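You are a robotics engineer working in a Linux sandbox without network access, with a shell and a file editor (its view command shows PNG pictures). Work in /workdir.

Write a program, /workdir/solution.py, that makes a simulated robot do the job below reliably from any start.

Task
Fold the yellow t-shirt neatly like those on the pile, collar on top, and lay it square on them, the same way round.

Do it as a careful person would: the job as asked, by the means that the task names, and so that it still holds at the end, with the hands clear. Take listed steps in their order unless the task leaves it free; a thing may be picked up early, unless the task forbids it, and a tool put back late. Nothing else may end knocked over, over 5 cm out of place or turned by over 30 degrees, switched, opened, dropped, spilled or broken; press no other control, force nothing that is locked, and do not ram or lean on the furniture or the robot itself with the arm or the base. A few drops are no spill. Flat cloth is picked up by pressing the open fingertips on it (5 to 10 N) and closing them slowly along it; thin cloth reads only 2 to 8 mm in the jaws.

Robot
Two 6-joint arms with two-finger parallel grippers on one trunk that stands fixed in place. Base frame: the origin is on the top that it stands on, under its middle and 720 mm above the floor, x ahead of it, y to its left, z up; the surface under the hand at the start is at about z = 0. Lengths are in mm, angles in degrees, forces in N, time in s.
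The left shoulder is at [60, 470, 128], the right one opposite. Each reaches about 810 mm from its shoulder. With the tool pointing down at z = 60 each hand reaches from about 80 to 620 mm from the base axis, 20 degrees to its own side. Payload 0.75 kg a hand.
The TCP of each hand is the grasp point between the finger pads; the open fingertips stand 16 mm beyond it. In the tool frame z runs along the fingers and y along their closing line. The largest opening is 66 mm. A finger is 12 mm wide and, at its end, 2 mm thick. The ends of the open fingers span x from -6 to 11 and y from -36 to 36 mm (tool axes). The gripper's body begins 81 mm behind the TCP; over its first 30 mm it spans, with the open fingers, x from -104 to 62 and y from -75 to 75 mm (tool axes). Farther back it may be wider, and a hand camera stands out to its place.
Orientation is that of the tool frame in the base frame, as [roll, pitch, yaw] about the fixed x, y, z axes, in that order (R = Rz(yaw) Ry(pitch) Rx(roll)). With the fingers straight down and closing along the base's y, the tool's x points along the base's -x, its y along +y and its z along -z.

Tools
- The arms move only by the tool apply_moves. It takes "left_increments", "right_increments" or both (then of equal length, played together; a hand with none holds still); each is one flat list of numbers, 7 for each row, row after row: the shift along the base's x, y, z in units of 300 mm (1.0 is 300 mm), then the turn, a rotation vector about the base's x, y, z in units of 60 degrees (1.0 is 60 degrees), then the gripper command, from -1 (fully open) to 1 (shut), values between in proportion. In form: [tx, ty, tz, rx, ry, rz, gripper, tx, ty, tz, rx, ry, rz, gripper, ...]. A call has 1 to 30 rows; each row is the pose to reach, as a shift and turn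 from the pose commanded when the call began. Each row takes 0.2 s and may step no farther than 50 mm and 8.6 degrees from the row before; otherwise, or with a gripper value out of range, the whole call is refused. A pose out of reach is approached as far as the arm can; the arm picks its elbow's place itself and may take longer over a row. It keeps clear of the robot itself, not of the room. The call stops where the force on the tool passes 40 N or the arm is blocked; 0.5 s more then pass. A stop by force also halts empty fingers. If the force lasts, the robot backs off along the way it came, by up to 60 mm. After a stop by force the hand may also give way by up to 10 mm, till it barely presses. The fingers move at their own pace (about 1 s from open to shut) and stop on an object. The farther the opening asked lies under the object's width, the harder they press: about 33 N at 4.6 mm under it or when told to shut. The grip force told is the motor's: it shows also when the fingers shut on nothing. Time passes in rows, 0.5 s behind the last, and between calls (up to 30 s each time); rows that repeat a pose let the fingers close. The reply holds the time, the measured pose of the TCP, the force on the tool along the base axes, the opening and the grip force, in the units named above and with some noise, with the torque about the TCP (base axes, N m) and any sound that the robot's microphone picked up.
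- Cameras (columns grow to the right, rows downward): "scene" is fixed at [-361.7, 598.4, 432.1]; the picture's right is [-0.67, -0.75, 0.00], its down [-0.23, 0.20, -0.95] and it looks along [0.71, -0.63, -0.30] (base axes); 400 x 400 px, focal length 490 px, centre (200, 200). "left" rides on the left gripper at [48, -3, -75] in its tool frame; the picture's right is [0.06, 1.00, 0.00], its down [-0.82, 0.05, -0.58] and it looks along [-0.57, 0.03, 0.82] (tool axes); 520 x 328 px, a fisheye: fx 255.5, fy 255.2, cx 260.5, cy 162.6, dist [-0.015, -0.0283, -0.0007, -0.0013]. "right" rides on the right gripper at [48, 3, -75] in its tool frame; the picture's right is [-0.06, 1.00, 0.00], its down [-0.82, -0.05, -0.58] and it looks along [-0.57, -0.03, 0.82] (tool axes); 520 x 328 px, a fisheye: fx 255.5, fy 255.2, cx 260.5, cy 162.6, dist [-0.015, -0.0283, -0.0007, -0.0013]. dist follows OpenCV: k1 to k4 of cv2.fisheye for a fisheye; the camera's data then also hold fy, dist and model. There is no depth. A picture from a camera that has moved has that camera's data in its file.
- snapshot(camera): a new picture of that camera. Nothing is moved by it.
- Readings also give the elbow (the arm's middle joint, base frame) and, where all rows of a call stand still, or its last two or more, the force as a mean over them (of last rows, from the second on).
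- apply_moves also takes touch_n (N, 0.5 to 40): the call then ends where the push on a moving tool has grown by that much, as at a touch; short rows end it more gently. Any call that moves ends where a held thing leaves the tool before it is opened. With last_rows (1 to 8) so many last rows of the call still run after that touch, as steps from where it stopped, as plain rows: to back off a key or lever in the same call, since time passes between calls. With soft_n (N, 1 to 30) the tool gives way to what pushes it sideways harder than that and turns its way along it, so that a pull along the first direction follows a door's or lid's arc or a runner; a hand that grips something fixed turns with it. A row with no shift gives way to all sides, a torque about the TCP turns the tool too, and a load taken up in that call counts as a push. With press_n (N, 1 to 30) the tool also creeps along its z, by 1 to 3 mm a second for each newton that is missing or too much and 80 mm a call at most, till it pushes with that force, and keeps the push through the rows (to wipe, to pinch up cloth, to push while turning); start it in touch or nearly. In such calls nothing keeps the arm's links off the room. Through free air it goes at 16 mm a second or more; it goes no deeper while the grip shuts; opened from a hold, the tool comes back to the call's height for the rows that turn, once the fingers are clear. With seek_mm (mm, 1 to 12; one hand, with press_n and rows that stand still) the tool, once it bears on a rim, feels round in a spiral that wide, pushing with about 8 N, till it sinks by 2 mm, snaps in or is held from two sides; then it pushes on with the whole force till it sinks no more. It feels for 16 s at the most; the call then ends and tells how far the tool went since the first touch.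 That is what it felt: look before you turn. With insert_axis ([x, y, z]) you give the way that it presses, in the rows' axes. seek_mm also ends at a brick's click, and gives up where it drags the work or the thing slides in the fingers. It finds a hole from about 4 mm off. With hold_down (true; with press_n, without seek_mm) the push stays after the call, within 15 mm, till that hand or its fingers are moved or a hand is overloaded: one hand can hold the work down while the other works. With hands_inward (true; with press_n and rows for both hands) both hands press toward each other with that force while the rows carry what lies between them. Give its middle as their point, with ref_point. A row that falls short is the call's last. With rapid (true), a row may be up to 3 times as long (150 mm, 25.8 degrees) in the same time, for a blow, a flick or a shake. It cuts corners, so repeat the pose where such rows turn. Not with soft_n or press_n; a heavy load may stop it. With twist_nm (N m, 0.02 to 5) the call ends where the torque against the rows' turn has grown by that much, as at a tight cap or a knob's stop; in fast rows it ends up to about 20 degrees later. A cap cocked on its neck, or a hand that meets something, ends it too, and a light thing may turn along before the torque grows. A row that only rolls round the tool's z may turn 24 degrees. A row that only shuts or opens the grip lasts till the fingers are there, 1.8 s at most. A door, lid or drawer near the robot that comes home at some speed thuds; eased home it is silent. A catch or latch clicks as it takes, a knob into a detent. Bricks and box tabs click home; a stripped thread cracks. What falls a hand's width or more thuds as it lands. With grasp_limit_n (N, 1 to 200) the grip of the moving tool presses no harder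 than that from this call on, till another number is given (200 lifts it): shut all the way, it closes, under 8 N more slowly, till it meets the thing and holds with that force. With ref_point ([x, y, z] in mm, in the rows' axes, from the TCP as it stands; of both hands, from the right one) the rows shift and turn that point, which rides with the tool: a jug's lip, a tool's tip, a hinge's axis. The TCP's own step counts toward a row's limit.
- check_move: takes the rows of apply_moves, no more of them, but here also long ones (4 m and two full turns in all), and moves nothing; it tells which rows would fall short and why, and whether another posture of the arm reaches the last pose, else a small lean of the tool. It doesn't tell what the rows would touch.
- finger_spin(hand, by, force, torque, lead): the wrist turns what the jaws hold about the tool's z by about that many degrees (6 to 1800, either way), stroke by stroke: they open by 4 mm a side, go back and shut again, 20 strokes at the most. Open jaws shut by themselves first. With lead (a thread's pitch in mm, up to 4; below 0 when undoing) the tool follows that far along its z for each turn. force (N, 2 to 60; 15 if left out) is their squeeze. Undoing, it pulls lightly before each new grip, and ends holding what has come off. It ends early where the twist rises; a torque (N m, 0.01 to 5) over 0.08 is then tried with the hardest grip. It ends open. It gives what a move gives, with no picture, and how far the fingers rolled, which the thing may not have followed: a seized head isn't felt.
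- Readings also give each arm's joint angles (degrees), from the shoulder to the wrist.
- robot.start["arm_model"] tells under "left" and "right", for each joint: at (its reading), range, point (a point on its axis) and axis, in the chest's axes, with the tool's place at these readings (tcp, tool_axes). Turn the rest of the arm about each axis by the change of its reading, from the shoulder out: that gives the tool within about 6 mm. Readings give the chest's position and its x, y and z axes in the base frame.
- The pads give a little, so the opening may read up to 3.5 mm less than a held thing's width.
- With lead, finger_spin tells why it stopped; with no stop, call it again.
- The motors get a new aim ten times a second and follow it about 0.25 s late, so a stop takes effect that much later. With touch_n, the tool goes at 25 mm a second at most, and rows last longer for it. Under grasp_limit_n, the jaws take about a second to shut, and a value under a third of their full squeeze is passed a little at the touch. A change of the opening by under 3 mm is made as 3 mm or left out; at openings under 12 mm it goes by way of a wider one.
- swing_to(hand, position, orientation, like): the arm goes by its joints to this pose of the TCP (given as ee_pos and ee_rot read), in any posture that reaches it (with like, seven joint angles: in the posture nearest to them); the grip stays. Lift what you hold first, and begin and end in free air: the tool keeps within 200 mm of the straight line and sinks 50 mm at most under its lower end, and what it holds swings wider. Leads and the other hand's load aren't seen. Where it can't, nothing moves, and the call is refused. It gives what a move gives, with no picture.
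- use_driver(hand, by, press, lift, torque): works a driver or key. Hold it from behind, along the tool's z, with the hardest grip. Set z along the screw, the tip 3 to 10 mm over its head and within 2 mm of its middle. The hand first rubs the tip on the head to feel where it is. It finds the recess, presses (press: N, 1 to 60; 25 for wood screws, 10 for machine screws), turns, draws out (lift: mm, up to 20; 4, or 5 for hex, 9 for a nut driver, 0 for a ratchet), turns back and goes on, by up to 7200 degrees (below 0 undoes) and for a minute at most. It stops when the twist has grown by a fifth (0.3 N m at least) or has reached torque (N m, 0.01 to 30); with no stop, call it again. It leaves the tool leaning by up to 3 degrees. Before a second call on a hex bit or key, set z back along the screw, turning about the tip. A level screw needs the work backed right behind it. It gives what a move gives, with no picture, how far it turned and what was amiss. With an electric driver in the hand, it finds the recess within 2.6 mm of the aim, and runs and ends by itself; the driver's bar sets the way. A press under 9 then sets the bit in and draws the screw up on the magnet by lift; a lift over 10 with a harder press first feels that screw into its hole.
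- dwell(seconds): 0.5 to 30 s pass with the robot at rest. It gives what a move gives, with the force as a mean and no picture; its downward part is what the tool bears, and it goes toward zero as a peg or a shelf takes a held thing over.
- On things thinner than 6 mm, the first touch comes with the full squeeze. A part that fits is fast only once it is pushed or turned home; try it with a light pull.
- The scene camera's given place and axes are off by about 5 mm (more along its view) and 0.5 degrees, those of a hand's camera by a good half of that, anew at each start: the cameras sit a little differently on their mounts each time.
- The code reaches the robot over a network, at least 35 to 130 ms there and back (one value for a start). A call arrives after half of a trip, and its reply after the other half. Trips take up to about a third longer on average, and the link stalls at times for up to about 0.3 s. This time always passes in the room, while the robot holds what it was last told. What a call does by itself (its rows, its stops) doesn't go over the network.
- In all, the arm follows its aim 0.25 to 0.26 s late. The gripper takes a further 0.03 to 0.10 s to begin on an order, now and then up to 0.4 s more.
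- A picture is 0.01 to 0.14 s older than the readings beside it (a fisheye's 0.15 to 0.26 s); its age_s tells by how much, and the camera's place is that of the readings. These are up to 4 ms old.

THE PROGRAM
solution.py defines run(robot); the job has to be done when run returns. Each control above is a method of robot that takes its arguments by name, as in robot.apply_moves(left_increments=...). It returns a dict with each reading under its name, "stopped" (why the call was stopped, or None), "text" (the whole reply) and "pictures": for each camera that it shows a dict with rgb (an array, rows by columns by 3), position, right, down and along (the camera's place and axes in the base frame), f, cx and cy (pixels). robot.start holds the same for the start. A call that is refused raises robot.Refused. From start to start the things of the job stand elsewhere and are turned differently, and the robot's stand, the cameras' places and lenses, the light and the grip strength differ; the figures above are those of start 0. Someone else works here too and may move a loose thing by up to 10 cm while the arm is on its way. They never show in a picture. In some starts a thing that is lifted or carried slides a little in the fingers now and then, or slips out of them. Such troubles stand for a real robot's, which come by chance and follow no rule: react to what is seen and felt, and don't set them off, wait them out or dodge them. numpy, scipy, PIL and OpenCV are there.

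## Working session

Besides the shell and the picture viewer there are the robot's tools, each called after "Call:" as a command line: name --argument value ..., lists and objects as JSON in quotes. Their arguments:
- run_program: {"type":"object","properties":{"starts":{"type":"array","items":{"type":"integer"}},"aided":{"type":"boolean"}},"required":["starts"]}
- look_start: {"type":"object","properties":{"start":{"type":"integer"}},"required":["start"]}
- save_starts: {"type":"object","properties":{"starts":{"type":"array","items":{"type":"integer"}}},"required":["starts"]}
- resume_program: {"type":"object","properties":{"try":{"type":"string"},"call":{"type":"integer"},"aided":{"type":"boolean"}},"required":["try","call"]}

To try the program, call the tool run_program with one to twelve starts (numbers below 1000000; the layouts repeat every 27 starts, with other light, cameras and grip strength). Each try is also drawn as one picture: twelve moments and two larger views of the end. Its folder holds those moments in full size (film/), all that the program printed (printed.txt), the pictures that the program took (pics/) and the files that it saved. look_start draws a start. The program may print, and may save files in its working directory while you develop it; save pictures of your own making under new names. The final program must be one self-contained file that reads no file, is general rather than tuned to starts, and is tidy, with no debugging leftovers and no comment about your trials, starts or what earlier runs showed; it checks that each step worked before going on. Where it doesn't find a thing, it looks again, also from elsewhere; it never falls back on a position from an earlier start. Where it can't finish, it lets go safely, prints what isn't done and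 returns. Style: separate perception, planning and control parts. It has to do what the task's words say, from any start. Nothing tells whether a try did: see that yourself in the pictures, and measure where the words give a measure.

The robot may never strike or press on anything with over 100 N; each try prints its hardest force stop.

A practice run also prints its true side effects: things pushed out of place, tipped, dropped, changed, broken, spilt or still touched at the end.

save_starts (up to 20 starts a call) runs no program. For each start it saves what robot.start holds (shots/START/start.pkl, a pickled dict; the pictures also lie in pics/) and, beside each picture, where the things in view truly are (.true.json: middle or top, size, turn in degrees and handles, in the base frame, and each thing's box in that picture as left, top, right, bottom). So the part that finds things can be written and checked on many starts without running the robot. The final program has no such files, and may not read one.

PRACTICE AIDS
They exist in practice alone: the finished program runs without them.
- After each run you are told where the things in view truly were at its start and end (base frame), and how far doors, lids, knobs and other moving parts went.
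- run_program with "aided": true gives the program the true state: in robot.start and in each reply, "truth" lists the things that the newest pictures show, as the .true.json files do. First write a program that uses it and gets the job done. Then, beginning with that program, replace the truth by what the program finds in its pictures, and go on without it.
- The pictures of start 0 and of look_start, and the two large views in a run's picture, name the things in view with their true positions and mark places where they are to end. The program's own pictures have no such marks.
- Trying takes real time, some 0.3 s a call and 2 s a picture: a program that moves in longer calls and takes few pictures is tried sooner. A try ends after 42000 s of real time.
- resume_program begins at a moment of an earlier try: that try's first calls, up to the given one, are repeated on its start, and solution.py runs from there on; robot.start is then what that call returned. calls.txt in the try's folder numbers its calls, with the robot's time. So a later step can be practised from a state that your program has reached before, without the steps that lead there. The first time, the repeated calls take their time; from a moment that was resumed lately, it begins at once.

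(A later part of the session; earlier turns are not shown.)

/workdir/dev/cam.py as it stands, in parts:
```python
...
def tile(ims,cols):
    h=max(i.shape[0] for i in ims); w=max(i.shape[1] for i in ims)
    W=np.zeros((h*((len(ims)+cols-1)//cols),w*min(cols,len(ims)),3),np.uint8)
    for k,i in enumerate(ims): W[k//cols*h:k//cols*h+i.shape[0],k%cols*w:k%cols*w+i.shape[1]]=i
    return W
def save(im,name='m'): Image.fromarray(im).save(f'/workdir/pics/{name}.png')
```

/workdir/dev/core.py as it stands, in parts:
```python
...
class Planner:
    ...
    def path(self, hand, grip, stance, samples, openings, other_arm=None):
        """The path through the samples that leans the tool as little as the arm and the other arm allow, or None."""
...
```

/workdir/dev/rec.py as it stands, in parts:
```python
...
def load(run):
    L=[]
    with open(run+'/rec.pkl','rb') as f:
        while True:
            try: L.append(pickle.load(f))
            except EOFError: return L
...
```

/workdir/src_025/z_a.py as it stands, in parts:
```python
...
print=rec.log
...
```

View /workdir/pics/a.png

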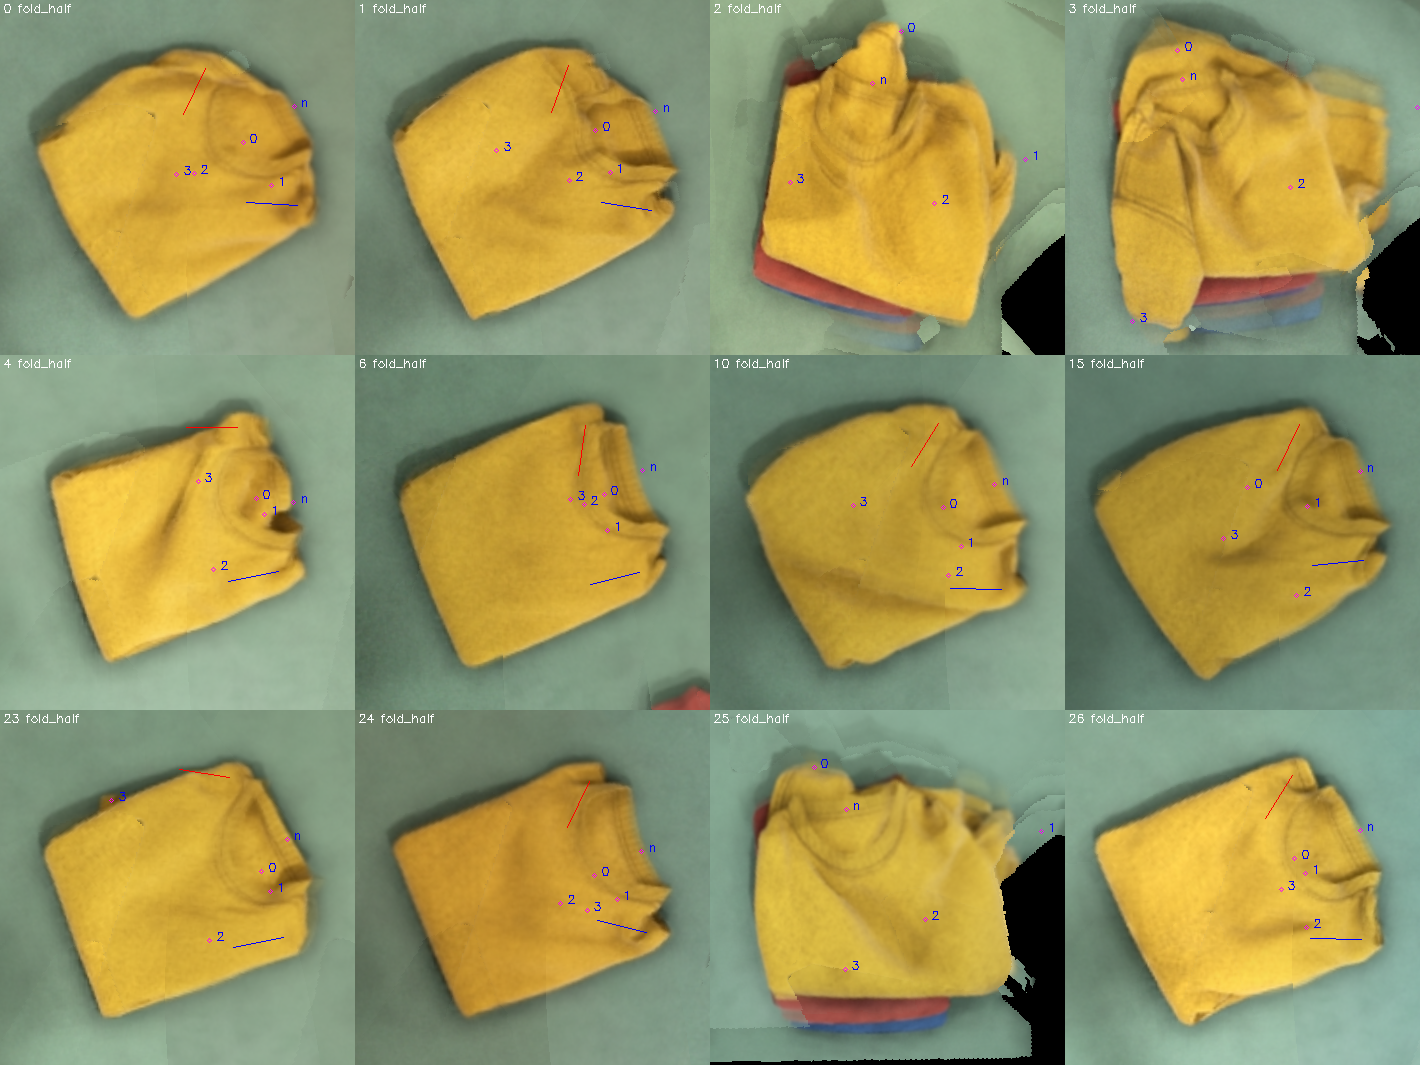

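View /workdir/pics/c.png

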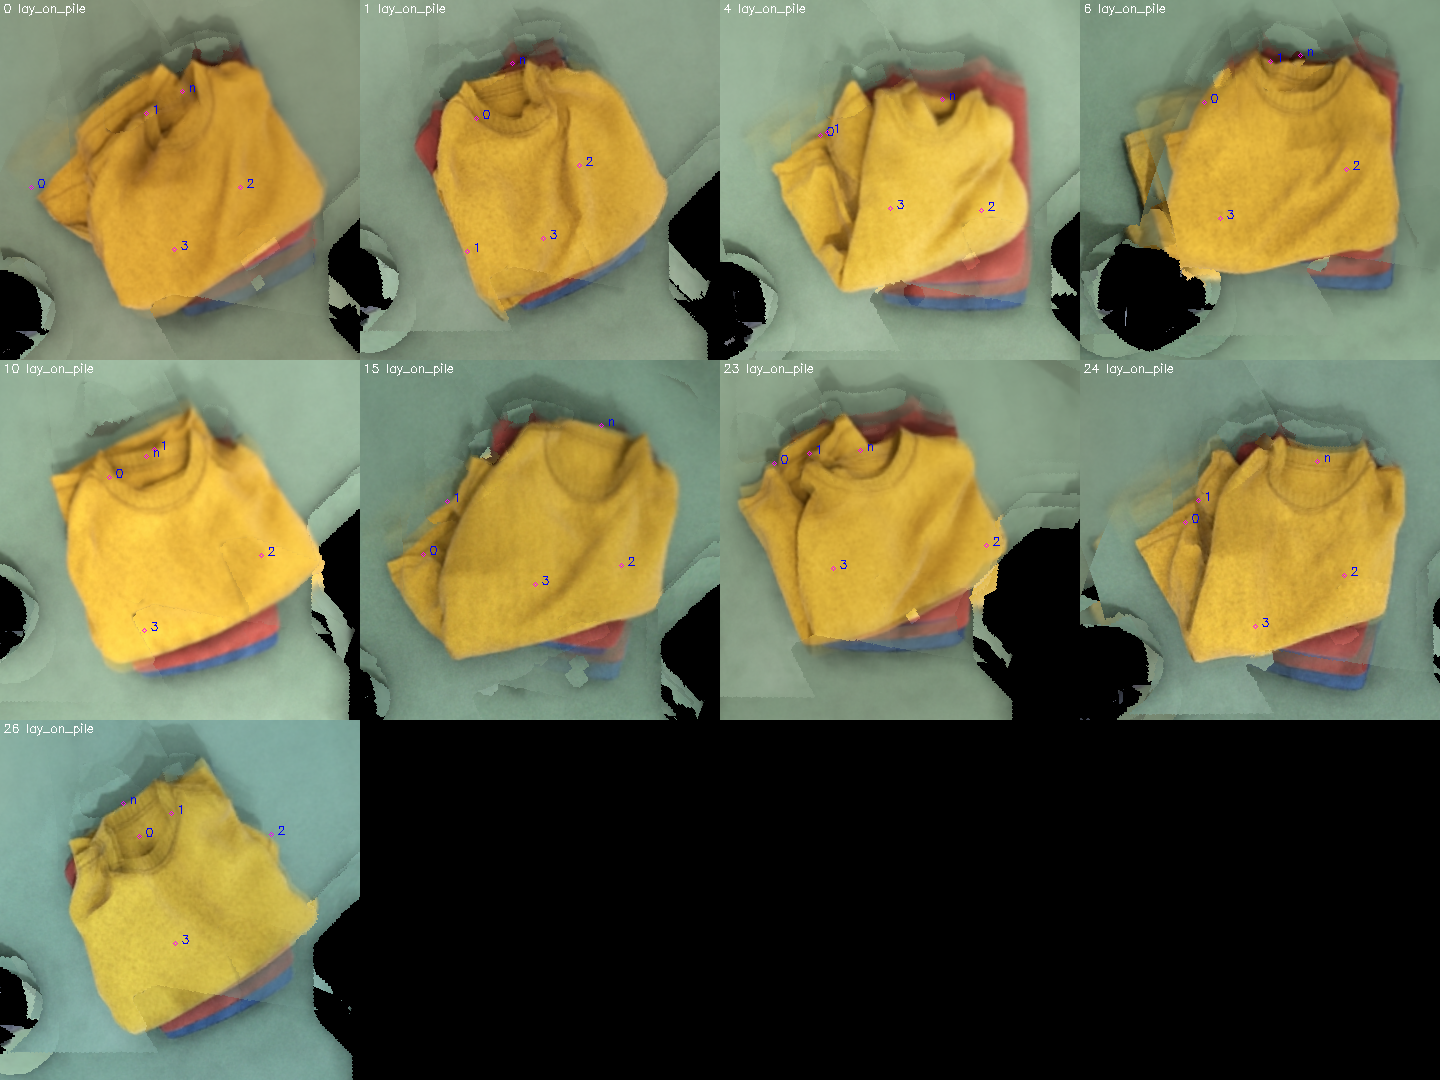

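```bash
cd /workdir; cat src/c_shape.py; cat dev/rec.py; cat /tmp/s1.py /tmp/m3.py; ls runs/025_start10 runs/025_start10/film | head -40
```

```text
# ---------------------------------------------------------------------------
# Perception: the shirt's shape
# ---------------------------------------------------------------------------

# The pattern of a flat t-shirt about its middle: across to the right, and along to the collar.
HEM = np.array([157.0, -212.0])
ARMPIT = np.array([157.0, 40.0])
CUFF = np.array([197.0, 22.0])
SLEEVE = np.array([240.0, 106.0])
SHOULDER_SEAM = np.array([150.0, 166.0])
COLLAR = np.array([50.0, 209.0])
NECK = np.array([20.0, 200.0])
HEM_INWARD, SLEEVE_INWARD = 135.0, 195.0
PATTERN_CELL, PATTERN_SPAN = 2.0, 600.0


class Pattern:
    """A flat piece of cloth, given by the corners of its right half."""

    def __init__(self, *half):
        corners = np.vstack([half, np.array(half[::-1]) * [-1, 1]])
        size = int(2 * PATTERN_SPAN / PATTERN_CELL)
        cells = ((corners[:, ::-1] + PATTERN_SPAN) / PATTERN_CELL).round().astype(np.int32)
        self.field = PATTERN_CELL * signed_distance(cv2.fillPoly(np.zeros((size, size), np.uint8), [cells], 1) > 0)
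        self.points = resample(corners, 14.0)

    def distance(self, points):
        return lookup(self.field, (points + PATTERN_SPAN) / PATTERN_CELL)


SHIRT = Pattern(HEM, ARMPIT, CUFF, SLEEVE, SHOULDER_SEAM, COLLAR, NECK)
BODY = Pattern(HEM, SHOULDER_SEAM, COLLAR, NECK)


def beyond_fold(points, angle, offset):
    """How far points lie beyond a fold line, and the line's normal."""
    normal = unit(angle)
    return (points * normal).sum(-1, keepdims=True) - np.asarray(offset)[..., None], normal


def folded(points, folds):
    for angle, offset in folds:
        beyond, normal = beyond_fold(points, angle, offset)
        points = points - 2 * np.maximum(beyond, 0.0) * normal
    return points


class Shape:
    """The shirt lying on the table, folded along lines given as (normal's angle, offset).

    The sleeves may be tucked in.
    """

    def __init__(self, centre, toward, folds=()):
        self.frame = Box(np.asarray(centre, float), toward, 0.0, 0.0)
        self.folds = [tuple(fold) for fold in folds]

    def place(self, points):
        return self.frame.place(folded(np.asarray(points, float), self.folds))

    def folded_along(self, fold):
        return Shape(self.frame.centre, self.frame.heading, self.folds + [fold])

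    def corner(self, point, inward, side):
        """A corner of the pattern's right half, or for side -1 its mirror image, on the table."""
        tip, inside = self.place(np.array([point, point + 5.0 * unit(inward)]) * [side, 1])
        return Corner(tip, heading(inside - tip))

    def distance(self, xy, pattern):
        """The signed distance of table points from the folded pattern."""
        points = self.frame.local(xy)[None]
        cut = np.full(points.shape[:-1], -np.inf)
        for angle, offset in reversed(self.folds):
            beyond, normal = beyond_fold(points, angle, offset)
            cut = np.concatenate([np.maximum(cut, beyond[..., 0])] * 2)
            points = np.concatenate([points, points - 2 * beyond * normal])
        return np.maximum(cut, pattern.distance(points)).min(0)

    def errors(self, outline):
        """How far the outline is from this shape, and this shape's edges are outside the outline."""
        points = outline.points[::3]
        return np.r_[np.maximum(self.distance(points, SHIRT), 0.0) + np.minimum(self.distance(points, BODY), 0.0),
                     np.maximum(outline.distance(self.place(BODY.points)), 0.0)]

    def misfit(self, outline):
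        return np.sqrt(np.mean(self.errors(outline) ** 2))

    def fitted(self, outline):
        def shape(values):
            return Shape(values[:2], values[2], values[3:].reshape(-1, 2))

        def errors(values):
            return np.r_[shape(values).errors(outline), values[3:] - start[3:]]

        start = np.r_[self.frame.centre, self.frame.heading, np.ravel(self.folds)]
        return shape(least_squares(errors, start, x_scale="jac", loss="soft_l1", f_scale=3.0, max_nfev=25).x)


def find_hem(outline):
    """How well the outline fits a hem that lies spread out with the sides next to it, and the shirt's shape."""
    edges = BODY.points[(BODY.points[:, 1] < -60.0) & (length(np.abs(BODY.points) - np.abs(HEM)) > 40.0)]

    def errors(pose):
        return outline.distance(Shape(pose[:2], pose[2]).place(edges))

    found = [(np.inf, None)]
    for corner, side in itertools.product(outline.corners(), (1, -1)):
        toward = corner.inward - 45.0 * side
        centre = Shape(corner.point, toward).place(-HEM * [side, 1])
        if outline.distance(Shape(centre, toward).place([0.0, -100.0])) < -60.0:
            pose = least_squares(errors, np.r_[centre, toward], loss="soft_l1", f_scale=3.0).x
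            shape = Shape(pose[:2], pose[2])
            stray = np.maximum(shape.distance(outline.points, SHIRT) - 25.0, 0.0)
            found.append((np.sqrt(np.mean(errors(pose) ** 2) + np.mean(stray ** 2)), shape))
    return min(found, key=lambda entry: entry[0])
"""practice-only recorder: wraps the robot, logs calls, pictures and truth"""
import pickle,time,json,builtins,numpy as np
np.set_printoptions(precision=1,suppress=True,linewidth=200)
def log(*a):
    with open('log.txt','a') as f: builtins.print(*a,file=f)
def dump(x):
    with open('rec.pkl','ab') as f: pickle.dump(x,f)
def load(run):
    L=[]
    with open(run+'/rec.pkl','rb') as f:
        while True:
            try: L.append(pickle.load(f))
            except EOFError: return L
def layout(robot):
    p=np.array(robot.start['left_ee_pos']+robot.start['right_ee_pos'])
    P=[pickle.load(open(f'/workdir/shots/{i}/start.pkl','rb')) for i in range(27)]
    return int(np.argmin([np.abs(np.array(s['left_ee_pos']+s['right_ee_pos'])-p).sum() for s in P]))
class Rec:
    def __init__(s,robot):
        s.r=robot; s.start=robot.start; s.Refused=robot.Refused; s.n=0; s.t0=time.time(); s.Y=None; s.tag=''; s.shut=False
    def note(s,name,a,r):
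        s.n+=1
        for t in r.get('truth') or []:
            if t['name'][0]=='y': s.Y=t
        dump(dict(kind='call',n=s.n,name=name,args=a,tag=s.tag,reply={k:v for k,v in r.items() if k!='pictures' or name=='snapshot'}))
    def __getattr__(s,name):
        def f(**a):
            t=time.time(); r=getattr(s.r,name)(**a); s.note(name,a,r)
            if name=='apply_moves':
                H=[h for h in('left','right') if h+'_increments' in a]
                g=[a[h+'_increments'][-1] for h in H]
                if max(g)>-.99 or r['stopped'] or 'reach' in r['text']:
                    log(f"  [{s.n}] t={r['time_s']} real {time.time()-t:.0f}",*[f"{h[0]} {np.array(r[h+'_ee_pos'])} F{np.array(r[h+'_wrist_force'])} w{r[h+'_grip_width']}" for h in H],r['stopped'] or '',*[f'{k}:{v}' for k,v in r.items() if 'reach' in k or 'sound' in k])
                shut=max(g)>.99
                if shut or s.shut:
                    s.snapshot(camera='scene')
                    if s.tag not in('drag','lay_by_ends'):
                        for h in H: s.snapshot(camera=h)
                s.shut=shut
            return r
        return f
import sys; sys.path.insert(0,'/workdir/dev')
from rv import *
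ims=[]
for s,lo,hi,cam in eval(sys.argv[2]):
    for e in rec.load(f'/workdir/runs/{int(sys.argv[1]):03d}_start{s}'):
        if e['kind']=='call' and e['name']=='snapshot' and e['args']['camera']==cam and lo<=e['n']<=hi:
            im=np.array(e['reply']['pictures'][cam]['rgb'])
            im=cv2.resize(im[60:330,60:330],(378,378),interpolation=cv2.INTER_CUBIC) if cam=='scene' else cv2.resize(im[:,96:424],(378,378),interpolation=cv2.INTER_CUBIC)
            cv2.putText(im,f"{s} {e['n']} {cam}",(3,14),0,.5,(255,255,255)); ims.append(im)
save(tile(ims,4),'a')
import sys; sys.path.insert(0,'/workdir/dev')
from rv import *
ims=[]
for run in sys.argv[1:]:
    r=f'/workdir/runs/{run}'; K=looks(r); L=rec.load(r)
    for k in K:
        if k['before'] not in('fold_half','lay_on_pile'): continue
        c=k['points'].mean(0); t=Top(views(k),k['height'],x=(c[0]-160,c[0]+160),y=(c[1]-160,c[1]+160),res=.8,power=3); t.im=t.im[:400,:400].copy(); t.truth(k['truth']); t.text(run)
        for e in k['plans']: t.plan(e)
        ims.append(t.im)
    k=[k for k in K if k['plans'] and k['plans'][-1]['tag']=='fold_half'][-1]; B=Box.along(k['points'],k['shape'][0][1]); p=k['plans'][-1]
    print(run,'half length',round(B.length/2),'tips',[B.local(p['paths'][h][0][[0,p['rests'][1],p['rests'][-2]],:2]).round().ravel() for h in HANDS]); last=None
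    for e in L:
        if e['kind']=='call' and e['n']>=k['n']-1 and e['tag'] in('','fold_half','fold_side'):
            for T in e['reply'].get('truth') or []:
                if T['name'][0]=='y':
                    P=np.array(T['own_corners']+[T['neck']]); Q=np.c_[B.local(P[:,:2]),P[:,2]].round()
                    if last is None or np.abs(Q-last).max()>4: print('  ',e['n'],*[n+str(q).replace('.','') for n,q in zip('hhssn',Q)]); last=Q
save(tile(ims,4),'a')
runs/025_start10:
calls.txt
film
film.png
log.txt
pics
printed.txt
rec.pkl
solution.py

runs/025_start10/film:
00_0s.png
01_50s.png
02_83s.png
03_116s.png
04_152s.png
05_187s.png
06_201s.png
07_234s.png
08_269s.png
09_301s.png
10_311s.png
11_338s.png
```

```bash
cd /workdir; cat src/b_perception.py
```

```text
# ---------------------------------------------------------------------------
# Perception: pictures, calibration and the top view
# ---------------------------------------------------------------------------

CELL = 2.5
FINGERFUL = 480.0
PINCH_OPENING, SWEEP = 46.0, 20.0
LEAST_SIDE_ROOM = 600.0
GRID_ORIGIN = np.array([-220.0, -640.0])
GRID = GRID_ORIGIN + CELL * np.moveaxis(np.indices((420, 512)), 0, -1)


def to_cells(xy):
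    return (np.asarray(xy) - GRID_ORIGIN) / CELL


def lookup(image, cells):
    cells = np.asarray(cells, float)
    values = ndimage.map_coordinates(image, cells.reshape(-1, 2).T, order=1, mode="nearest")
    return values.reshape(cells.shape[:-1])


def signed_distance(mask):
    """Distance in cells from the mask's border, negative inside."""
    return np.where(mask, 0.5 - ndimage.distance_transform_edt(mask),
                    ndimage.distance_transform_edt(~mask) - 0.5)


def largest_patch(mask):
    labels, count = ndimage.label(ndimage.binary_opening(mask))
    if not count:
        return np.zeros_like(mask)
    return ndimage.binary_fill_holes(labels == np.bincount(labels.ravel())[1:].argmax() + 1)


def border(mask):
    contours, _ = cv2.findContours(mask.astype(np.uint8), cv2.RETR_EXTERNAL, cv2.CHAIN_APPROX_NONE)
    return GRID_ORIGIN + CELL * max(contours, key=len)[:, 0, ::-1]


def blur(image, sigma):
    return cv2.GaussianBlur(image.astype(np.float32), (0, 0), sigma)


def detail(image, valid, fine, coarse):
    """Band-pass filter that ignores what lies outside `valid`."""
    def smooth(sigma):
        return blur(image * valid, sigma) / (blur(valid, sigma) + 1e-4)
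    return (smooth(fine) - smooth(coarse)) * valid


class View:
    """A picture of a hand's camera, sorted by colour, with the camera's pose."""

    # Turn and shift of the camera that the arm's model does not explain.
    SPREAD = np.array([0.3, 0.3, 0.3, 2.5, 2.5, 2.5])

    def __init__(self, arm, picture, joints):
        self.arm, self.picture, self.joints = arm, picture, joints
        read = forward(arm.hand, joints)
        self.mount_place = (np.asarray(picture["position"]) - read.tip) @ read.tool
        self.mount_axes = np.array([picture[k] for k in ("right", "down", "along")]) @ read.tool
        self.play = np.zeros(len(self.SPREAD))
        self.sort_colours(np.asarray(picture["rgb"]))

    def sort_colours(self, rgb):
        logs = np.log(blur(rgb, 0.7) + 6.0)
        chroma = logs[..., [0, 2]] - logs[..., [1]]
        dark = logs.max(-1) < np.log(70.0)
        fingers = dark & (logs.max(-1) > np.log(30.0))
        if fingers.any():
            chroma -= np.median(chroma[fingers], 0)
        red, blue = chroma[..., 0], chroma[..., 1]
        grey = ndimage.binary_opening((length(chroma) < 0.11) | (dark & (blue > -0.4)), iterations=2)
        self.open = ~ndimage.binary_dilation(grey, iterations=3)
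        self.yellow = (blue < -0.45) & (red > -0.05) & (red < -blue)
        self.table = ndimage.binary_erosion((red < -0.09) & (blue > -0.35) & ~dark, iterations=2)
        self.coloured = (red > 0.27) & ~self.yellow & (blue > -0.45)
        self.brightness = np.log(rgb[..., :2].mean(-1) + 6.0)

    def pose(self, change=None):
        """The camera's place and axes, for any changes to the arm's errors and the play."""
        values = np.r_[self.arm.errors, self.play] + (0.0 if change is None else change)
        links = self.arm.links(self.joints, values[..., :15])
        offset = links.tool @ (self.mount_place + values[..., 12:15])[..., None]
        turn = rotation(values[..., 15:18]) @ links.tool @ rotation(values[..., 9:12])
        return links.tip + offset[..., 0] + values[..., 18:], self.mount_axes @ np.swapaxes(turn, -1, -2)

    def doubt(self):
        """How far the play may be from nothing; wider for a view that has proved to be far off."""
        return self.SPREAD * max(1.0, (length(self.play / self.SPREAD) / 2.5) ** 2)

    def rays(self, points):
        place, axes = self.pose()
        return (points - place) @ axes.T

    def ground(self, rays):
        """Where rays meet the table, and how that depends on the pose's parameters."""
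        step = 0.01
        place, axes = self.pose(np.vstack([np.zeros(21), step * np.eye(21)]))
        way = rays @ axes
        spots = place[:, None, :2] - way[..., :2] * place[:, None, 2:] / way[..., 2:]
        return spots[0], np.moveaxis(spots[1:] - spots[0], 0, -1) / step

    def sample(self, points, *images):
        """The images' values where a grid of points shows; zero outside the picture."""
        lens, rays = self.picture, self.rays(points)
        radius = length(rays[..., :2]) + 1e-9
        angle = np.arctan2(radius, rays[..., 2])
        bent = angle * np.polyval(np.r_[np.asarray(lens["dist"])[::-1], 1.0], angle ** 2)
        scale = np.where(angle < 1.1, bent, 100.0) / radius
        columns = (lens["cx"] + lens["f"] * scale * rays[..., 0]).astype(np.float32)
        rows = (lens["cy"] + lens["fy"] * scale * rays[..., 1]).astype(np.float32)
        return [cv2.remap(image.astype(np.float32), columns, rows, cv2.INTER_LINEAR) for image in images]

    def weight(self, points):
        """How well the points are seen: most from near by and from straight above."""
        way = self.pose()[0] - points
        return (way[..., 2] / length(way)) ** 4 * (400.0 / length(way)) ** 2

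    def texture(self):
        """The table's mottling seen from above, and where it is seen."""
        image, table = self.sample(at_height(GRID, 0.0), blur(self.brightness, 0.7), self.table)
        valid = (table > 0.99).astype(np.float32)
        grain = detail(image, valid, 1.0, 5.0)
        if valid.any():
            grain /= 1.5 * np.median(np.abs(grain[valid > 0])) + 1e-9
        energy = blur(np.minimum(grain ** 2, 100.0), 3.5)
        return (grain / np.sqrt(1.0 + energy ** 2 / 4)).astype(np.float32), valid


def match_textures(first, second, search, half=18, spacing=26):
    """Table points of the first texture, and where the second one shows them."""
    size = 2 * half + 1
    usable = (cv2.blur(first[1], (size, size)) > 0.9) & (cv2.blur(second[1], (size, size)) > 0.6)
    padded = np.pad(second[0], search + half)
    pairs = []
    for row, column in np.argwhere(usable[half:-half:spacing, half:-half:spacing]) * spacing + half:
        patch = first[0][row - half:row + half + 1, column - half:column + half + 1]
        window = padded[row:row + size + 2 * search, column:column + size + 2 * search]
        scores = cv2.matchTemplate(window, patch, cv2.TM_CCOEFF_NORMED)
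        _, best, _, (j, i) = cv2.minMaxLoc(scores)
        if best > 0.5 and 0 < min(i, j) and max(i, j) < 2 * search:
            before, after = scores[[i - 1, i], [j, j - 1]], scores[[i + 1, i], [j, j + 1]]
            peak = [i, j] + 0.5 * (before - after) / (before + after - 2 * best - 1e-6)
            pairs.append([[row, column], peak + [row - search, column - search]])
    pairs = np.array(pairs, np.float32).reshape(-1, 2, 2)
    if len(pairs) < 5:
        return None
    _, agree = cv2.estimateAffine2D(pairs[:, 0].copy(), pairs[:, 1].copy(), ransacReprojThreshold=2.5)
    if agree is None or agree.sum() < 5:
        return None
    return at_height(GRID_ORIGIN + CELL * pairs[agree[:, 0] > 0].transpose(1, 0, 2), 0.0)


def robust_rows(misfit, slope, scale):
    """Weighted rows of a least-squares problem in which points that fit badly count little."""
    weight = 0.5 / np.sqrt(1.0 + (length(misfit) / scale) ** 2)
    return (misfit * weight[:, None]).ravel(), (slope * weight[:, None, None]).reshape(misfit.size, -1)


def calibrate(arms, views):
    """Find the arms' errors from how the table's mottling lines up between the views."""
    owners = [(arms[hand], "errors") for hand in HANDS] + [(view, "play") for view in views]
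    ends = np.cumsum([len(owner.SPREAD) for owner, _ in owners])
    slots = np.split(np.arange(ends[-1]), ends[:-1])
    columns = [np.r_[slots[HANDS.index(view.arm.hand)], slot] for view, slot in zip(views, slots[2:])]
    for search in (36, 12, 4):
        textures = [view.texture() for view in views]
        ties = []
        for i, j in itertools.combinations(range(len(views)), 2):
            points = match_textures(textures[i], textures[j], search)
            if points is not None:
                ties.append((i, views[i].rays(points[0]), j, views[j].rays(points[1])))
        for scale in (30.0, 8.0, 2.0):
            values = np.concatenate([getattr(*owner) for owner in owners])
            doubt = np.concatenate([Arm.SPREAD] * 2 + [view.doubt() for view in views])
            normal, gradient = np.diag(doubt ** -2.0), values / doubt ** 2
            for i, rays_i, j, rays_j in ties:
                (spots_i, slope_i), (spots_j, slope_j) = views[i].ground(rays_i), views[j].ground(rays_j)
                slope = np.zeros(spots_i.shape + values.shape)
                slope[..., columns[i]] += slope_i
                slope[..., columns[j]] -= slope_j
                misfit, slope = robust_rows(spots_i - spots_j, slope, scale)
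                normal += slope.T @ slope
                gradient += slope.T @ misfit
            values -= np.linalg.solve(normal, gradient)
            for owner, slot in zip(owners, slots):
                setattr(*owner, values[slot])
    if len(ties) < len(views):
        raise Setback("the cameras' views of the table do not line up")


def table_texture(views):
    """The table's mottling from all views, as a reference for later ones."""
    grains, valids = zip(*(view.texture() for view in views))
    weights = np.array([valid * view.weight(at_height(GRID, 0.0)) for valid, view in zip(valids, views)])
    grain = (weights * grains).sum(0) / (weights.sum(0) + 1e-6)
    return grain.astype(np.float32), (weights.sum(0) > 0.02).astype(np.float32)


def register(view, reference):
    """Refine a view's pose against the table's mottling."""
    points = match_textures(view.texture(), reference, 12, spacing=13)
    if points is None:
        return
    rays = view.rays(points[0])
    for scale in (8.0, 2.0, 2.0):
        spots, slope = view.ground(rays)
        misfit, slope = robust_rows(spots - points[1, :, :2], slope[..., 15:], scale)
        view.play = view.play - np.linalg.solve(slope.T @ slope + np.diag(view.doubt() ** -2.0),
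                                                slope.T @ misfit + view.play / view.doubt() ** 2)


def vote(views, colour, points):
    """The share of the views that show a colour at a grid of points, and their total weight."""
    votes, total = 0.0, 0.0
    for view in views:
        shown, visible = view.sample(points, getattr(view, colour), view.open)
        weight = view.weight(points) * (visible > 0.99)
        votes, total = votes + weight * shown, total + weight
    return votes / (total + 1e-9), total


class Outline:
    """The yellow shirt seen from above, taken to lie at a given height."""

    def __init__(self, views, height):
        self.views, self.height = views, height
        share, weight = vote(views, "yellow", at_height(GRID, height))
        seen = weight > 0.04
        nearest_seen = ndimage.distance_transform_edt(~seen, return_distances=False, return_indices=True)
        self.mask = largest_patch(blur((share > 0.65)[tuple(nearest_seen)], 1.0) > 0.5)
        if (self.mask & seen).sum() * CELL ** 2 < 5000:
            raise Setback("the yellow shirt is not in view")
        self.field = CELL * signed_distance(self.mask)
        self.points = resample(border(self.mask), 4.0)
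        self.centre = GRID[self.mask].mean(0)
        self.area = self.mask.sum() * CELL ** 2
        self.poorly_seen = (lookup(weight, to_cells(self.points)) < 0.4).mean()

    def distance(self, xy):
        return lookup(self.field, to_cells(xy))

    def corners(self, reach=45.0):
        """The outline's corners, sharpest first, as (point, inward heading, opening angle)."""
        steps = int(reach / 4.0)
        before = np.roll(self.points, steps, 0) - self.points
        after = np.roll(self.points, -steps, 0) - self.points
        angle = np.abs(wrap(heading(before) - heading(after)))
        inward = heading(before / length(before)[:, None] + after / length(after)[:, None])
        angle[self.distance(self.points + 8.0 * unit(inward)) > 0] = 180.0
        sharpest = angle <= ndimage.minimum_filter1d(angle, steps + 1, mode="wrap")
        found = sorted(np.flatnonzero(sharpest & (angle < 140)), key=lambda i: angle[i])
        return [Corner(self.points[i], inward[i], angle[i]) for i in found]

    def long_box(self, near_heading):
        """The rectangle round the outline that runs along its long axis."""
        axis = heading(np.linalg.eigh(np.cov(GRID[self.mask].T))[1][:, 1])
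        return Box.along(self.points, near_heading + wrap(2 * (axis - near_heading)) / 2)

    def spot(self, point, inward):
        return pinch_spot(lambda xy: self.distance(xy) < 0, point, inward)

    def grip(self, corner):
        """A pinch that closes across the tip of a corner."""
        return Grip(self.spot(corner.point, corner.inward), corner.inward, corner.inward + 90.0)

    def edge_grip(self, corner, closing, over):
        """A pinch near a corner that sweeps the cloth's edge along `closing` against the inner finger."""
        return Grip(self.spot(corner.point, corner.inward), corner.inward, closing, SWEEP, over)

    def end_grip(self, box, side, slant, opening, thickness):
        """A pinch through all layers at the right (side 1) or left (-1) corner of a folded shirt's collar end."""
        corner = self.outermost(box.heading - 45.0 * side)
        closing, deeper = box.heading + 180.0 - slant * side, (opening - PINCH_OPENING) / 2
        return Grip(self.spot(corner.point, corner.inward) + deeper * unit(closing), corner.inward, closing,
                    SWEEP + deeper, box.heading + 180.0, thickness, opening)

    def outermost(self, toward, among=slice(None)):
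        """The corner that stands out farthest along a heading, among some of the outline's points."""
        points = self.points[among]
        return Corner(points[np.argmax(points @ unit(toward))], toward + 180.0)

    def shift_in(self, view, fingers, grip):
        """How far from its place in this outline a view from just above shows the spot to pinch."""
        def is_cloth(xy):
            return view.sample(at_height(xy, self.height), view.yellow & ~fingers)[0] > 0.5

        shift = pinch_spot(is_cloth, grip.point, grip.inward) - self.spot(grip.point, grip.inward)
        if length(shift) > 25.0:
            raise Setback("the shirt is no longer where it was seen")
        return shift


Corner = namedtuple("Corner", "point inward angle", defaults=(90.0,))

# A pinch at `point`: the fingers close along `closing` while the hand moves that way by `sweep`.
# `over` is the heading along which the cloth is then turned over, if it is.
# The inner finger presses on cloth of some `thickness`; the outer one reaches down beside it.
Grip = namedtuple("Grip", "point inward closing sweep over thickness opening",
                  defaults=(0.0, 0.0, 0.0, PINCH_OPENING))


def pinch_spot(is_cloth, point, inward, radius=60.0, step=1.25):
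    """The middle of the fingerful of cloth near `point` that stands out farthest against `inward`."""
    steps = np.arange(-radius, radius + step, step)
    patch = np.stack(np.meshgrid(steps, steps, indexing="ij"), -1)
    cloth = patch[ndimage.binary_opening(is_cloth(point + patch), iterations=2)]
    count = int(FINGERFUL / step ** 2)
    if len(cloth) < 2 * count:
        raise Setback("the shirt is not where it was expected")
    depth = cloth @ unit(inward) + (cloth @ unit(inward + 90.0)) ** 2 / 150.0
    return point + cloth[np.argsort(depth)[:count]].mean(0)


class Box(namedtuple("Box", "centre heading width length")):
    """A rectangle on the table; its length runs along `heading`."""

    @classmethod
    def around(cls, points, near_heading):
        angle = cv2.minAreaRect(points.astype(np.float32))[2]
        return cls.along(points, near_heading + (angle - near_heading + 45.0) % 90.0 - 45.0)

    @classmethod
    def along(cls, points, angle):
        axes = unit(np.array([angle - 90.0, angle]))
        low, high = (points @ axes.T).min(0), (points @ axes.T).max(0)
        return cls((low + high) / 2 @ axes, angle, *(high - low))

    def place(self, local):
        return self.centre + np.asarray(local) @ unit(np.array([self.heading - 90.0, self.heading]))

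    def local(self, xy):
        return (xy - self.centre) @ unit(np.array([self.heading - 90.0, self.heading])).T

    def distance(self, xy):
        beyond = np.abs(self.local(xy)) - [self.width / 2, self.length / 2]
        return length(np.maximum(beyond, 0.0)) + np.minimum(beyond.max(-1), 0.0)


def neckline_strength(views, colour, top, toward, height):
    """How clearly the dark seam of a front neckline shows below the collar's top at `top`."""
    frame = Box(top, toward, 0.0, 0.0)
    patch = at_height(frame.place(np.moveaxis(np.mgrid[-90:91:2.0, -120:21:2.0], 0, -1)), height)
    grain, total = 0.0, 1e-6
    for view in views:
        image, valid = view.sample(patch, view.brightness, getattr(view, colour) & view.open)
        valid = ndimage.binary_erosion(valid > 0.99, iterations=2)
        weight = valid * view.weight(patch) ** 2
        grain, total = grain + weight * detail(image, valid, 1.0, 4.0), total + weight
    across = np.arange(-44.0, 45.0, 2.0)
    curve = np.stack([across + 90.0, 58.0 + 42.0 * np.abs(across / 58.0) ** 2.6], -1)
    shifts = np.moveaxis(np.mgrid[-10:11:2.0, -12:13:2.0], 0, -1).reshape(-1, 1, 2)
    darkness = -lookup(grain / total, (curve + shifts) / 2.0)
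    return np.percentile(darkness, 35, axis=1).max()


def collar_box(views, colour, points, height):
    """The rectangle round a folded shirt, headed to the end where its neckline shows."""
    boxes = [Box.around(points, angle) for angle in (0.0, 90.0, 180.0, -90.0)]
    strengths = [neckline_strength(views, colour, box.place([0.0, box.length / 2]), box.heading, height)
                 for box in boxes]
    return boxes[int(np.argmax(strengths))], max(strengths)


def pile_border(views, top):
    share, weight = vote(views, "coloured", at_height(GRID, top - 10.0))
    patch = largest_patch((share > 0.6) & (weight > 0.05))
    if patch.sum() * CELL ** 2 < 15000:
        raise Setback("the pile is not in view")
    return resample(border(patch), 4.0)


def find_pile(views):
    """The top shirt of the pile as a Box headed to its collar, and the pile's height."""
    share, weight = vote(views, "coloured", at_height(GRID, 30.0))
    patch = largest_patch((share > 0.5) & (weight > 0.05))
    if patch.sum() * CELL ** 2 < 15000:
        raise Setback("the pile is not in view")
    around = ndimage.find_objects(ndimage.binary_dilation(patch, iterations=20).astype(int))[0]

    def disagreement(height):
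        share, weight = vote(views, "coloured", at_height(GRID[around], height))
        return (share * (1 - share) * (weight > 0.05)).sum()

    height = min(np.arange(10.0, 100.0, 3.0), key=disagreement)
    return collar_box(views, "coloured", pile_border(views, height + 10.0), height + 10.0)[0], height + 10.0


def find_walls(views):
    """The table's far and side edges, as outward normals and their distances from the origin."""
    count = sum(view.sample(at_height(GRID, 0.0), view.table)[0] > 0.9 for view in views)
    hull = cv2.convexHull(border(largest_patch(count >= 2)).astype(np.float32))[:, 0]
    normals = unit(np.arange(-90.0, 91.0, 2.0))
    return normals, np.maximum((hull @ normals.T).max(0), LEAST_SIDE_ROOM * np.abs(normals[:, 1]))
```

```bash
cd /workdir; cat dev/rv.py | head -90; grep -n "STEP\|VARIANT\|strip\|packet\|on the pile" runs/025_start10/log.txt; sed -n '/STEP lay_on_pile/,$p' runs/025_start10/log.txt | cut -c1-200; python3 /tmp/m3.py 025_start10 025_start6 025_start1 | cut -c1-200
```

```text
"""viewer for recorded runs"""
import sys,glob; sys.path.insert(0,'/workdir/dev')
from core import *
import rec
from cam import tile,save
from t1 import jr
def looks(run):
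    """list of (look record, views, tag of the step before, tag of the step after, plan after)"""
    L=rec.load(run); out=[]; snaps=[]; read=None; tag='start'
    for e in L:
        if e['kind']=='call':
            if e['name']=='snapshot':
                c=e['args']['camera']
                if c!='scene': snaps.append((c,e['reply']['pictures'][c],read))
            else: read=e['reply']
        elif e['kind']=='look':
            out.append(dict(e,snaps=snaps[-e['nviews']:],before=tag,plans=[]))
        elif e['kind']=='plan':
            tag=e['tag']
            if out: out[-1]['plans'].append(e)
    return out
def views(k):
    if 'V' not in k:
        arms={h:Arm(h) for h in HANDS}
        for h in HANDS: arms[h].errors=k['errors'][h]
        k['V']=[View(arms[c],p,jr(c,r)) for c,p,r in k['snaps']]
        for v,p in zip(k['V'],k['play']): v.play=p
    return k['V']
class Top:
    def __init__(s,V,h=3,x=(80,680),y=(-250,430),res=2.,power=2):
        s.x,s.y,s.res=x,y,res
        X,Y=np.meshgrid(np.arange(x[1],x[0],-res),np.arange(y[1],y[0],-res),indexing='ij'); P=at_height(np.stack([X,Y],-1),h); acc=0;tot=0
        for v in V:
            rgb,o=v.sample(P,v.picture['rgb'],v.open); w=(v.weight(P)**power*(o>.99))[...,None]; acc=acc+rgb*w; tot=tot+w
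        s.im=np.ascontiguousarray((acc/(tot+1e-30)).astype(np.uint8))
    def px(s,p): return (int(round((s.y[1]-p[1])/s.res)),int(round((s.x[1]-p[0])/s.res)))
    def truth(s,T):
        for p,t in zip(T['own_corners']+[T['neck']],'0123n'):
            cv2.circle(s.im,s.px(p),2,(255,0,255)); cv2.putText(s.im,t,s.px(np.array(p[:2])-[0,6]),0,.4,(0,0,255))
    def text(s,t): cv2.putText(s.im,t,(3,12),0,.4,(255,255,255))
    def plan(s,e):
        for h,(tips,tools) in e['paths'].items():
            a=tips[0,:2]; y=tools[0][:2,1]; cv2.line(s.im,s.px(a-23*y),s.px(a+23*y),(255,0,0) if h=='left' else (0,0,255),1)
    def poly(s,P,col=(255,255,255),closed=True): cv2.polylines(s.im,[np.array([s.px(p) for p in P])],closed,col)
def scenes(run,lo=0,hi=999):
    return [(e['n'],e['tag'],e['reply']['pictures']['scene']['rgb']) for e in rec.load(run) if e['kind']=='call' and e['name']=='snapshot' and e['args']['camera']=='scene' and lo<=e['n']<=hi]
def runs(n): return sorted(glob.glob(f'/workdir/runs/{n:03d}_*'),key=lambda r:int(r.split('start')[1]))
def sheet(n,sel,cols,name='a',starts=None,**kw):
    ims=[]
    for r in runs(n):
        if starts and int(r.split('start')[1]) not in starts: continue
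        for i,k in enumerate(looks(r)):
            if sel(i,k):
                t=Top(views(k),k['height'],**kw)
                if k['truth']: t.truth(k['truth'])
                t.text(f"{r.split('start')[1]}#{i} {k['before']}")
                for e in k['plans']: t.plan(e)
                ims.append(t.im)
    save(tile(ims,cols),name); return len(ims)
def hovers(run):
    """(plan, hand, view, truth, look) of the close looks"""
    L=rec.load(run); out=[]; plan=None; left=[]; K=iter(looks(run))
    for e in L:
        if e['kind']=='look': k=next(K)
        elif e['kind']=='plan': plan=e; left=list(e['paths'])
        elif e['kind']=='call':
            if e['name']!='snapshot':
                read=e['reply']
                if any(v[-1]>.99 for n,v in e['args'].items() if 'increments' in n): left=[]
            elif e['args']['camera'] in left:
                h=e['args']['camera']; a=Arm(h); a.errors=k['errors'][h]; left.remove(h)
                out.append((plan,h,View(a,e['reply']['pictures'][h],jr(h,read)),k['truth'],k))
    return out
def story(n,starts,first,cols,name='a',**kw):
    """one row a try: the looks from the step `first` on, leaving out those after which nothing moved"""
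    ims=[]
    for r in runs(n):
        s=int(r.split('start')[1])
        if s not in starts: continue
        K=looks(r); i0=[i for i,k in enumerate(K) if k['before']==first][-1]; row=[]
        for i in range(i0,len(K)):
            k=K[i]
            if i+1<len(K) and k['truth'] and np.abs(np.subtract(k['truth']['own_corners'],K[i+1]['truth']['own_corners'])).max()<3: continue
            t=Top(views(k),k['height'],**kw)
            if k['truth']: t.truth(k['truth'])
            t.text(f"{s}#{i} {k['before']}")
            for e in k['plans']: t.plan(e)
            row.append(t.im)
        ims+=(row+[row[0]*0]*cols)[:cols]
    save(tile(ims,cols),name)
2:STEP drag call 42 real 182
9:STEP lay_by_ends call 64 real 843
17:STEP lay_by_hem call 87 real 1439
26:STEP fold_side call 122 real 2065
35:STEP fold_side call 152 real 2540
44:STEP fold_half call 183 real 2930
45:VARIANT v ((30.0, 50.0, 45.0, 250.0), (25.0, 56.0, 0.0, 0.0))
46: strip [382.1  80.9 117.  191.7 438.8]
55:STEP lay_on_pile call 218 real 3476
56: packet [372.7 121.4 -67.1 207.9 220.8]
65:on the pile: [ 6.9 12.2] [  7.8 248.4 212.6  13. ]
STEP lay_on_pile call 218 real 3476
 packet [372.7 121.4 -67.1 207.9 220.8]
  shift [ 3.8 -1.1]
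  shift [ 5.3 -2.9]
  [223] t=297.4 real 30 l [473.1  89.8  21.3] F[ 0.6 -0.7  2.9] w56.2 r [306.9  19.1  17.8] F[-2.6 -0.8  8.8] w56.0 
  [224] t=299.2 real 65 l [453.1 103.1  22.1] F[1.5 0.4 8.6] w3.5 r [312.3  41.5  18.4] F[-1.9 -6.7  8. ] w5.0 
  [228] t=300.4 real 39 l [453.1 103.1  22.3] F[ 0.  -0.2  7.3] w3.5 r [312.4  41.6  18.4] F[-1.1 -6.4  7.9] w5.0 
  [232] t=305.4 real 235 l [ -20.3 -162.8  243.7] F[ 0.4  9.1 -2.9] w3.0 r [   0.8 -320.3  261.5] F[ 0.3  0.4 -0.8] w4.3 
  [236] t=308.4 real 118 l [ 126.2 -113.7   67.8] F[-1.1  8.5 -0.1] w3.2 r [ 154.8 -275.3   72.5] F[-0.1  0.6  2.4] w4.3 
  [240] t=310.9 real 56 l [ 127.5 -112.5  120.1] F[-0.4  0.3 -2.2] w45.8 r [ 155.4 -274.1  126.7] F[ 0.  -0.4 -2.1] w46.2 
on the pile: [ 6.9 12.2] [  7.8 248.4 212.6  13. ]
025_start10 half length 220 tips [array([ 63., 173.,  63., 183.,  58., -45.]), array([-72., 167., -71., 177., -76., -33.])]
   182 h[   0 -189    4] h[ -46 -184   31] s[  7 149  36] s[-24 166   7] n[  3 224   2]
   189 h[  -3 -182    4] h[ -49 -175   30] s[  9 155  37] s[-19 173   6] n[  9 216   7]
   197 h[ 0 -1  5] h[-46   5  28] s[-68 129 167] s[-44 183 193] n[  2 205 244]
   198 h[ 0 -1  5] h[-46   5  28] s[-57 127 169] s[-43 184 192] n[  2 205 245]
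   200 h[ 0 -1  5] h[-46   5  28] s[-64 129 168] s[-43 184 192] n[  2 205 245]
   201 h[  1 -11   4] h[-36  -9  15] s[-55  13  12] s[42 59 14] n[ -1 -45  33]
   205 h[  1 -11   4] h[-37  -9  16] s[-55  13  13] s[42 59 14] n[ -2 -62   2]
025_start6 half length 216 tips [array([ 72., 166.,  72., 176.,  71., -94.]), array([-73., 167., -73., 177., -74., -93.])]
   215 h[  22 -201   33] h[ -25 -201   14] s[ 40 125  12] s[-18 118  22] n[ 11 205   2]
   222 h[  14 -190   33] h[ -34 -189   14] s[ 43 132  13] s[-18 130  21] n[ 18 196  10]
   230 h[ 10 -76  33] h[-39 -74  14] s[ 38 148 156] s[-23 150 158] n[  8 198 215]
   234 h[ -1 -93  18] h[-33 -80   5] s[ -2 -72  10] s[  7 -62   6] n[   4 -101   38]
   238 h[  -2 -106   18] h[-32 -93   6] s[ -1 -86  12] s[  9 -78   6] n[   0 -147    2]
025_start1 half length 217 tips [array([ 59., 168.,  59., 178.,  59., -88.]), array([-63., 173., -63., 183., -62., -94.])]
   214 h[   9 -205    9] h[ -38 -201   16] s[ 24 109  29] s[-30 118  21] n[ 15 208   2]
   220 h[   9 -205    9] h[ -38 -201   16] s[ 25 109  30] s[-31 121  19] n[ 20 207   2]
   221 h[   7 -200    9] h[ -40 -196   16] s[ 26 114  30] s[-32 127  17] n[ 22 199  10]
   229 h[ 17 -69   9] h[-30 -62  17] s[ 26 139 142] s[-24 161 151] n[ 13 203 194]
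   233 h[ 19 -78   7] h[-22 -71  11] s[-11 -36  12] s[45  9 11] n[ 11 -84  36]
   237 h[ 16 -74   7] h[-23 -68  11] s[-12 -32  12] s[42 13 10] n[   6 -130    2]
```

```bash
cd /workdir; cat > /tmp/g1.py <<'E'
import sys; sys.path.insert(0,'/workdir/dev')
from rv import *
ims=[]
for run in sys.argv[1:]:
    r=f'/workdir/runs/{run}'; L=rec.load(r)
    p=[e for e in L if e['kind']=='plan' and e['tag']=='lay_on_pile'][0]
    last=None; row=[]
    for e in L:
        if e['kind']=='call' and e['n']>=p['n']:
            for T in e['reply'].get('truth') or []:
                if T['name'][0]=='y':
                    P=np.array(T['own_corners']+[T['neck']]).round()
                    if last is None or np.abs(P-last).max()>4: print('  ',e['n'],*[n+str(q).replace('.','') for n,q in zip('hhssn',P)],T.get('size'),T.get('top_z')); last=P
            if e['name']=='snapshot' and e['args']['camera']=='scene' and len(row)<6:
                im=np.array(e['reply']['pictures']['scene']['rgb']); im=cv2.resize(im[110:300,130:390],(520,380),interpolation=cv2.INTER_CUBIC); cv2.putText(im,f"{run} {e['n']}",(3,14),0,.5,(255,255,255)); row.append(im)
    ims+=row[1:4]
    print([ (k,v) for k,v in T.items() if k not in('own_corners',)])
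save(tile(ims,3),'a')
E
python3 /tmp/g1.py 025_start10 025_start26 025_start1 | cut -c1-420
```

```text
   218 h[392  73   4] h[357  57  16] s[331  68  13] s[394 154  14] n[413  27   2] None 48.0
   223 h[392  72   4] h[359  58  11] s[332  68  11] s[396 152  13] n[413  26   2] None 49.0
   224 h[396  70   5] h[366  56  10] s[338  65  10] s[401 148  12] n[412  27  15] None 48.0
   232 h[ 148 -145   48] h[ 178 -184   53] s[  31 -292  152] s[  -6 -182  123] n[  19 -227  251] None 278.0
   236 h[ 151 -139   49] h[ 179 -184   53] s[  73 -291   53] s[  -1 -174   56] n[ 171 -177   65] None 97.0
   240 h[ 151 -139   47] h[ 179 -184   52] s[  73 -291   53] s[  -2 -174   56] n[ 172 -176   59] None 93.0
[('name', 'folded t-shirt'), ('centre', [80.0, -211.0, 10.0]), ('size', [189.0, 229.0, 21.0]), ('yaw', -75.0), ('tilt', 0), ('foot_top_z', [-2.0, 22.0])]
   239 h[387  66   6] h[373  56  14] s[325  55   6] s[359  78  22] n[412   7   2] None 42.0
   245 h[386  68   6] h[374  59  12] s[329  60   5] s[360  81  22] n[409   8   8] None 41.0
   253 h[ 187 -159   52] h[ 207 -187   58] s[ 105 -341  213] s[  36 -243  149] n[  70 -233  239] None 277.0
   254 h[ 180 -164   53] h[ 199 -192   58] s[ 104 -341  212] s[  32 -246  148] n[  70 -234  240] None 277.0
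   257 h[ 177 -165   51] h[ 201 -198   51] s[ 180 -299   45] s[  70 -202   47] n[ 212 -149   58] None 90.0
   261 h[ 177 -166   48] h[ 200 -198   52] s[ 179 -298   41] s[  70 -202   47] n[ 210 -150   49] None 89.0
[('name', 'folded t-shirt'), ('centre', [120.0, -219.0, 10.0]), ('size', [189.0, 229.0, 21.0]), ('yaw', -63.0), ('tilt', 0), ('foot_top_z', [-2.0, 22.0])]
   250 h[423  17   7] h[385   4  11] s[378  41  12] s[405 106  10] n[440 -37   2] None 47.0
   255 h[424  14   7] h[386   5   6] s[380  40  13] s[408 104   9] n[439 -40   6] None 47.0
   256 h[427  12   7] h[389  10   6] s[384  41  13] s[415 102   9] n[433 -39  16] None 47.0
   264 h[ 155 -137   48] h[ 183 -183   47] s[  72 -296  149] s[   5 -239  141] n[  69 -248  224] None 274.0
   265 h[ 152 -139   48] h[ 180 -185   47] s[  67 -296  148] s[   4 -237  141] n[  69 -248  224] None 274.0
   266 h[ 152 -139   48] h[ 180 -185   47] s[  76 -293  150] s[   6 -236  141] n[  69 -248  224] None 274.0
   268 h[ 152 -137   45] h[ 180 -185   47] s[ 111 -245   53] s[  40 -209   61] n[ 204 -162   50] None 87.0
   272 h[ 152 -137   46] h[ 180 -185   47] s[ 110 -245   52] s[  37 -210   61] n[ 203 -164   43] None 85.0
   305 h[ 153 -138   46] h[ 181 -183   47] s[ 113 -244   52] s[  45 -209   61] n[ 207 -163   43] None 89.0
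   313 h[  38 -218  232] h[  -2 -175   98] s[  69 -284  147] s[ -29 -255  135] n[  89 -260  223] None 269.0
   314 h[  38 -218  232] h[   3 -172   91] s[  67 -285  146] s[ -29 -256  135] n[  89 -260  223] None 269.0
   315 h[  38 -218  232] h[   2 -172   81] s[  66 -289  145] s[ -31 -257  135] n[  89 -260  223] None 269.0
   316 h[  38 -217  232] h[  -4 -174   77] s[  66 -286  146] s[ -31 -257  136] n[  89 -260  223] None 269.0
   317 h[ 170 -144   48] h[  34 -137   39] s[ 120 -250   43] s[  49 -212   70] n[ 221 -182   43] None 104.0
   321 h[ 167 -146   43] h[  34 -137   38] s[ 120 -249   43] s[  47 -213   70] n[ 222 -182   43] None 102.0
[('name', 'folded t-shirt'), ('centre', [128.0, -213.0, 10.0]), ('size', [189.0, 229.0, 21.0]), ('yaw', -62.0), ('tilt', 0), ('foot_top_z', [-2.0, 22.0])]
```

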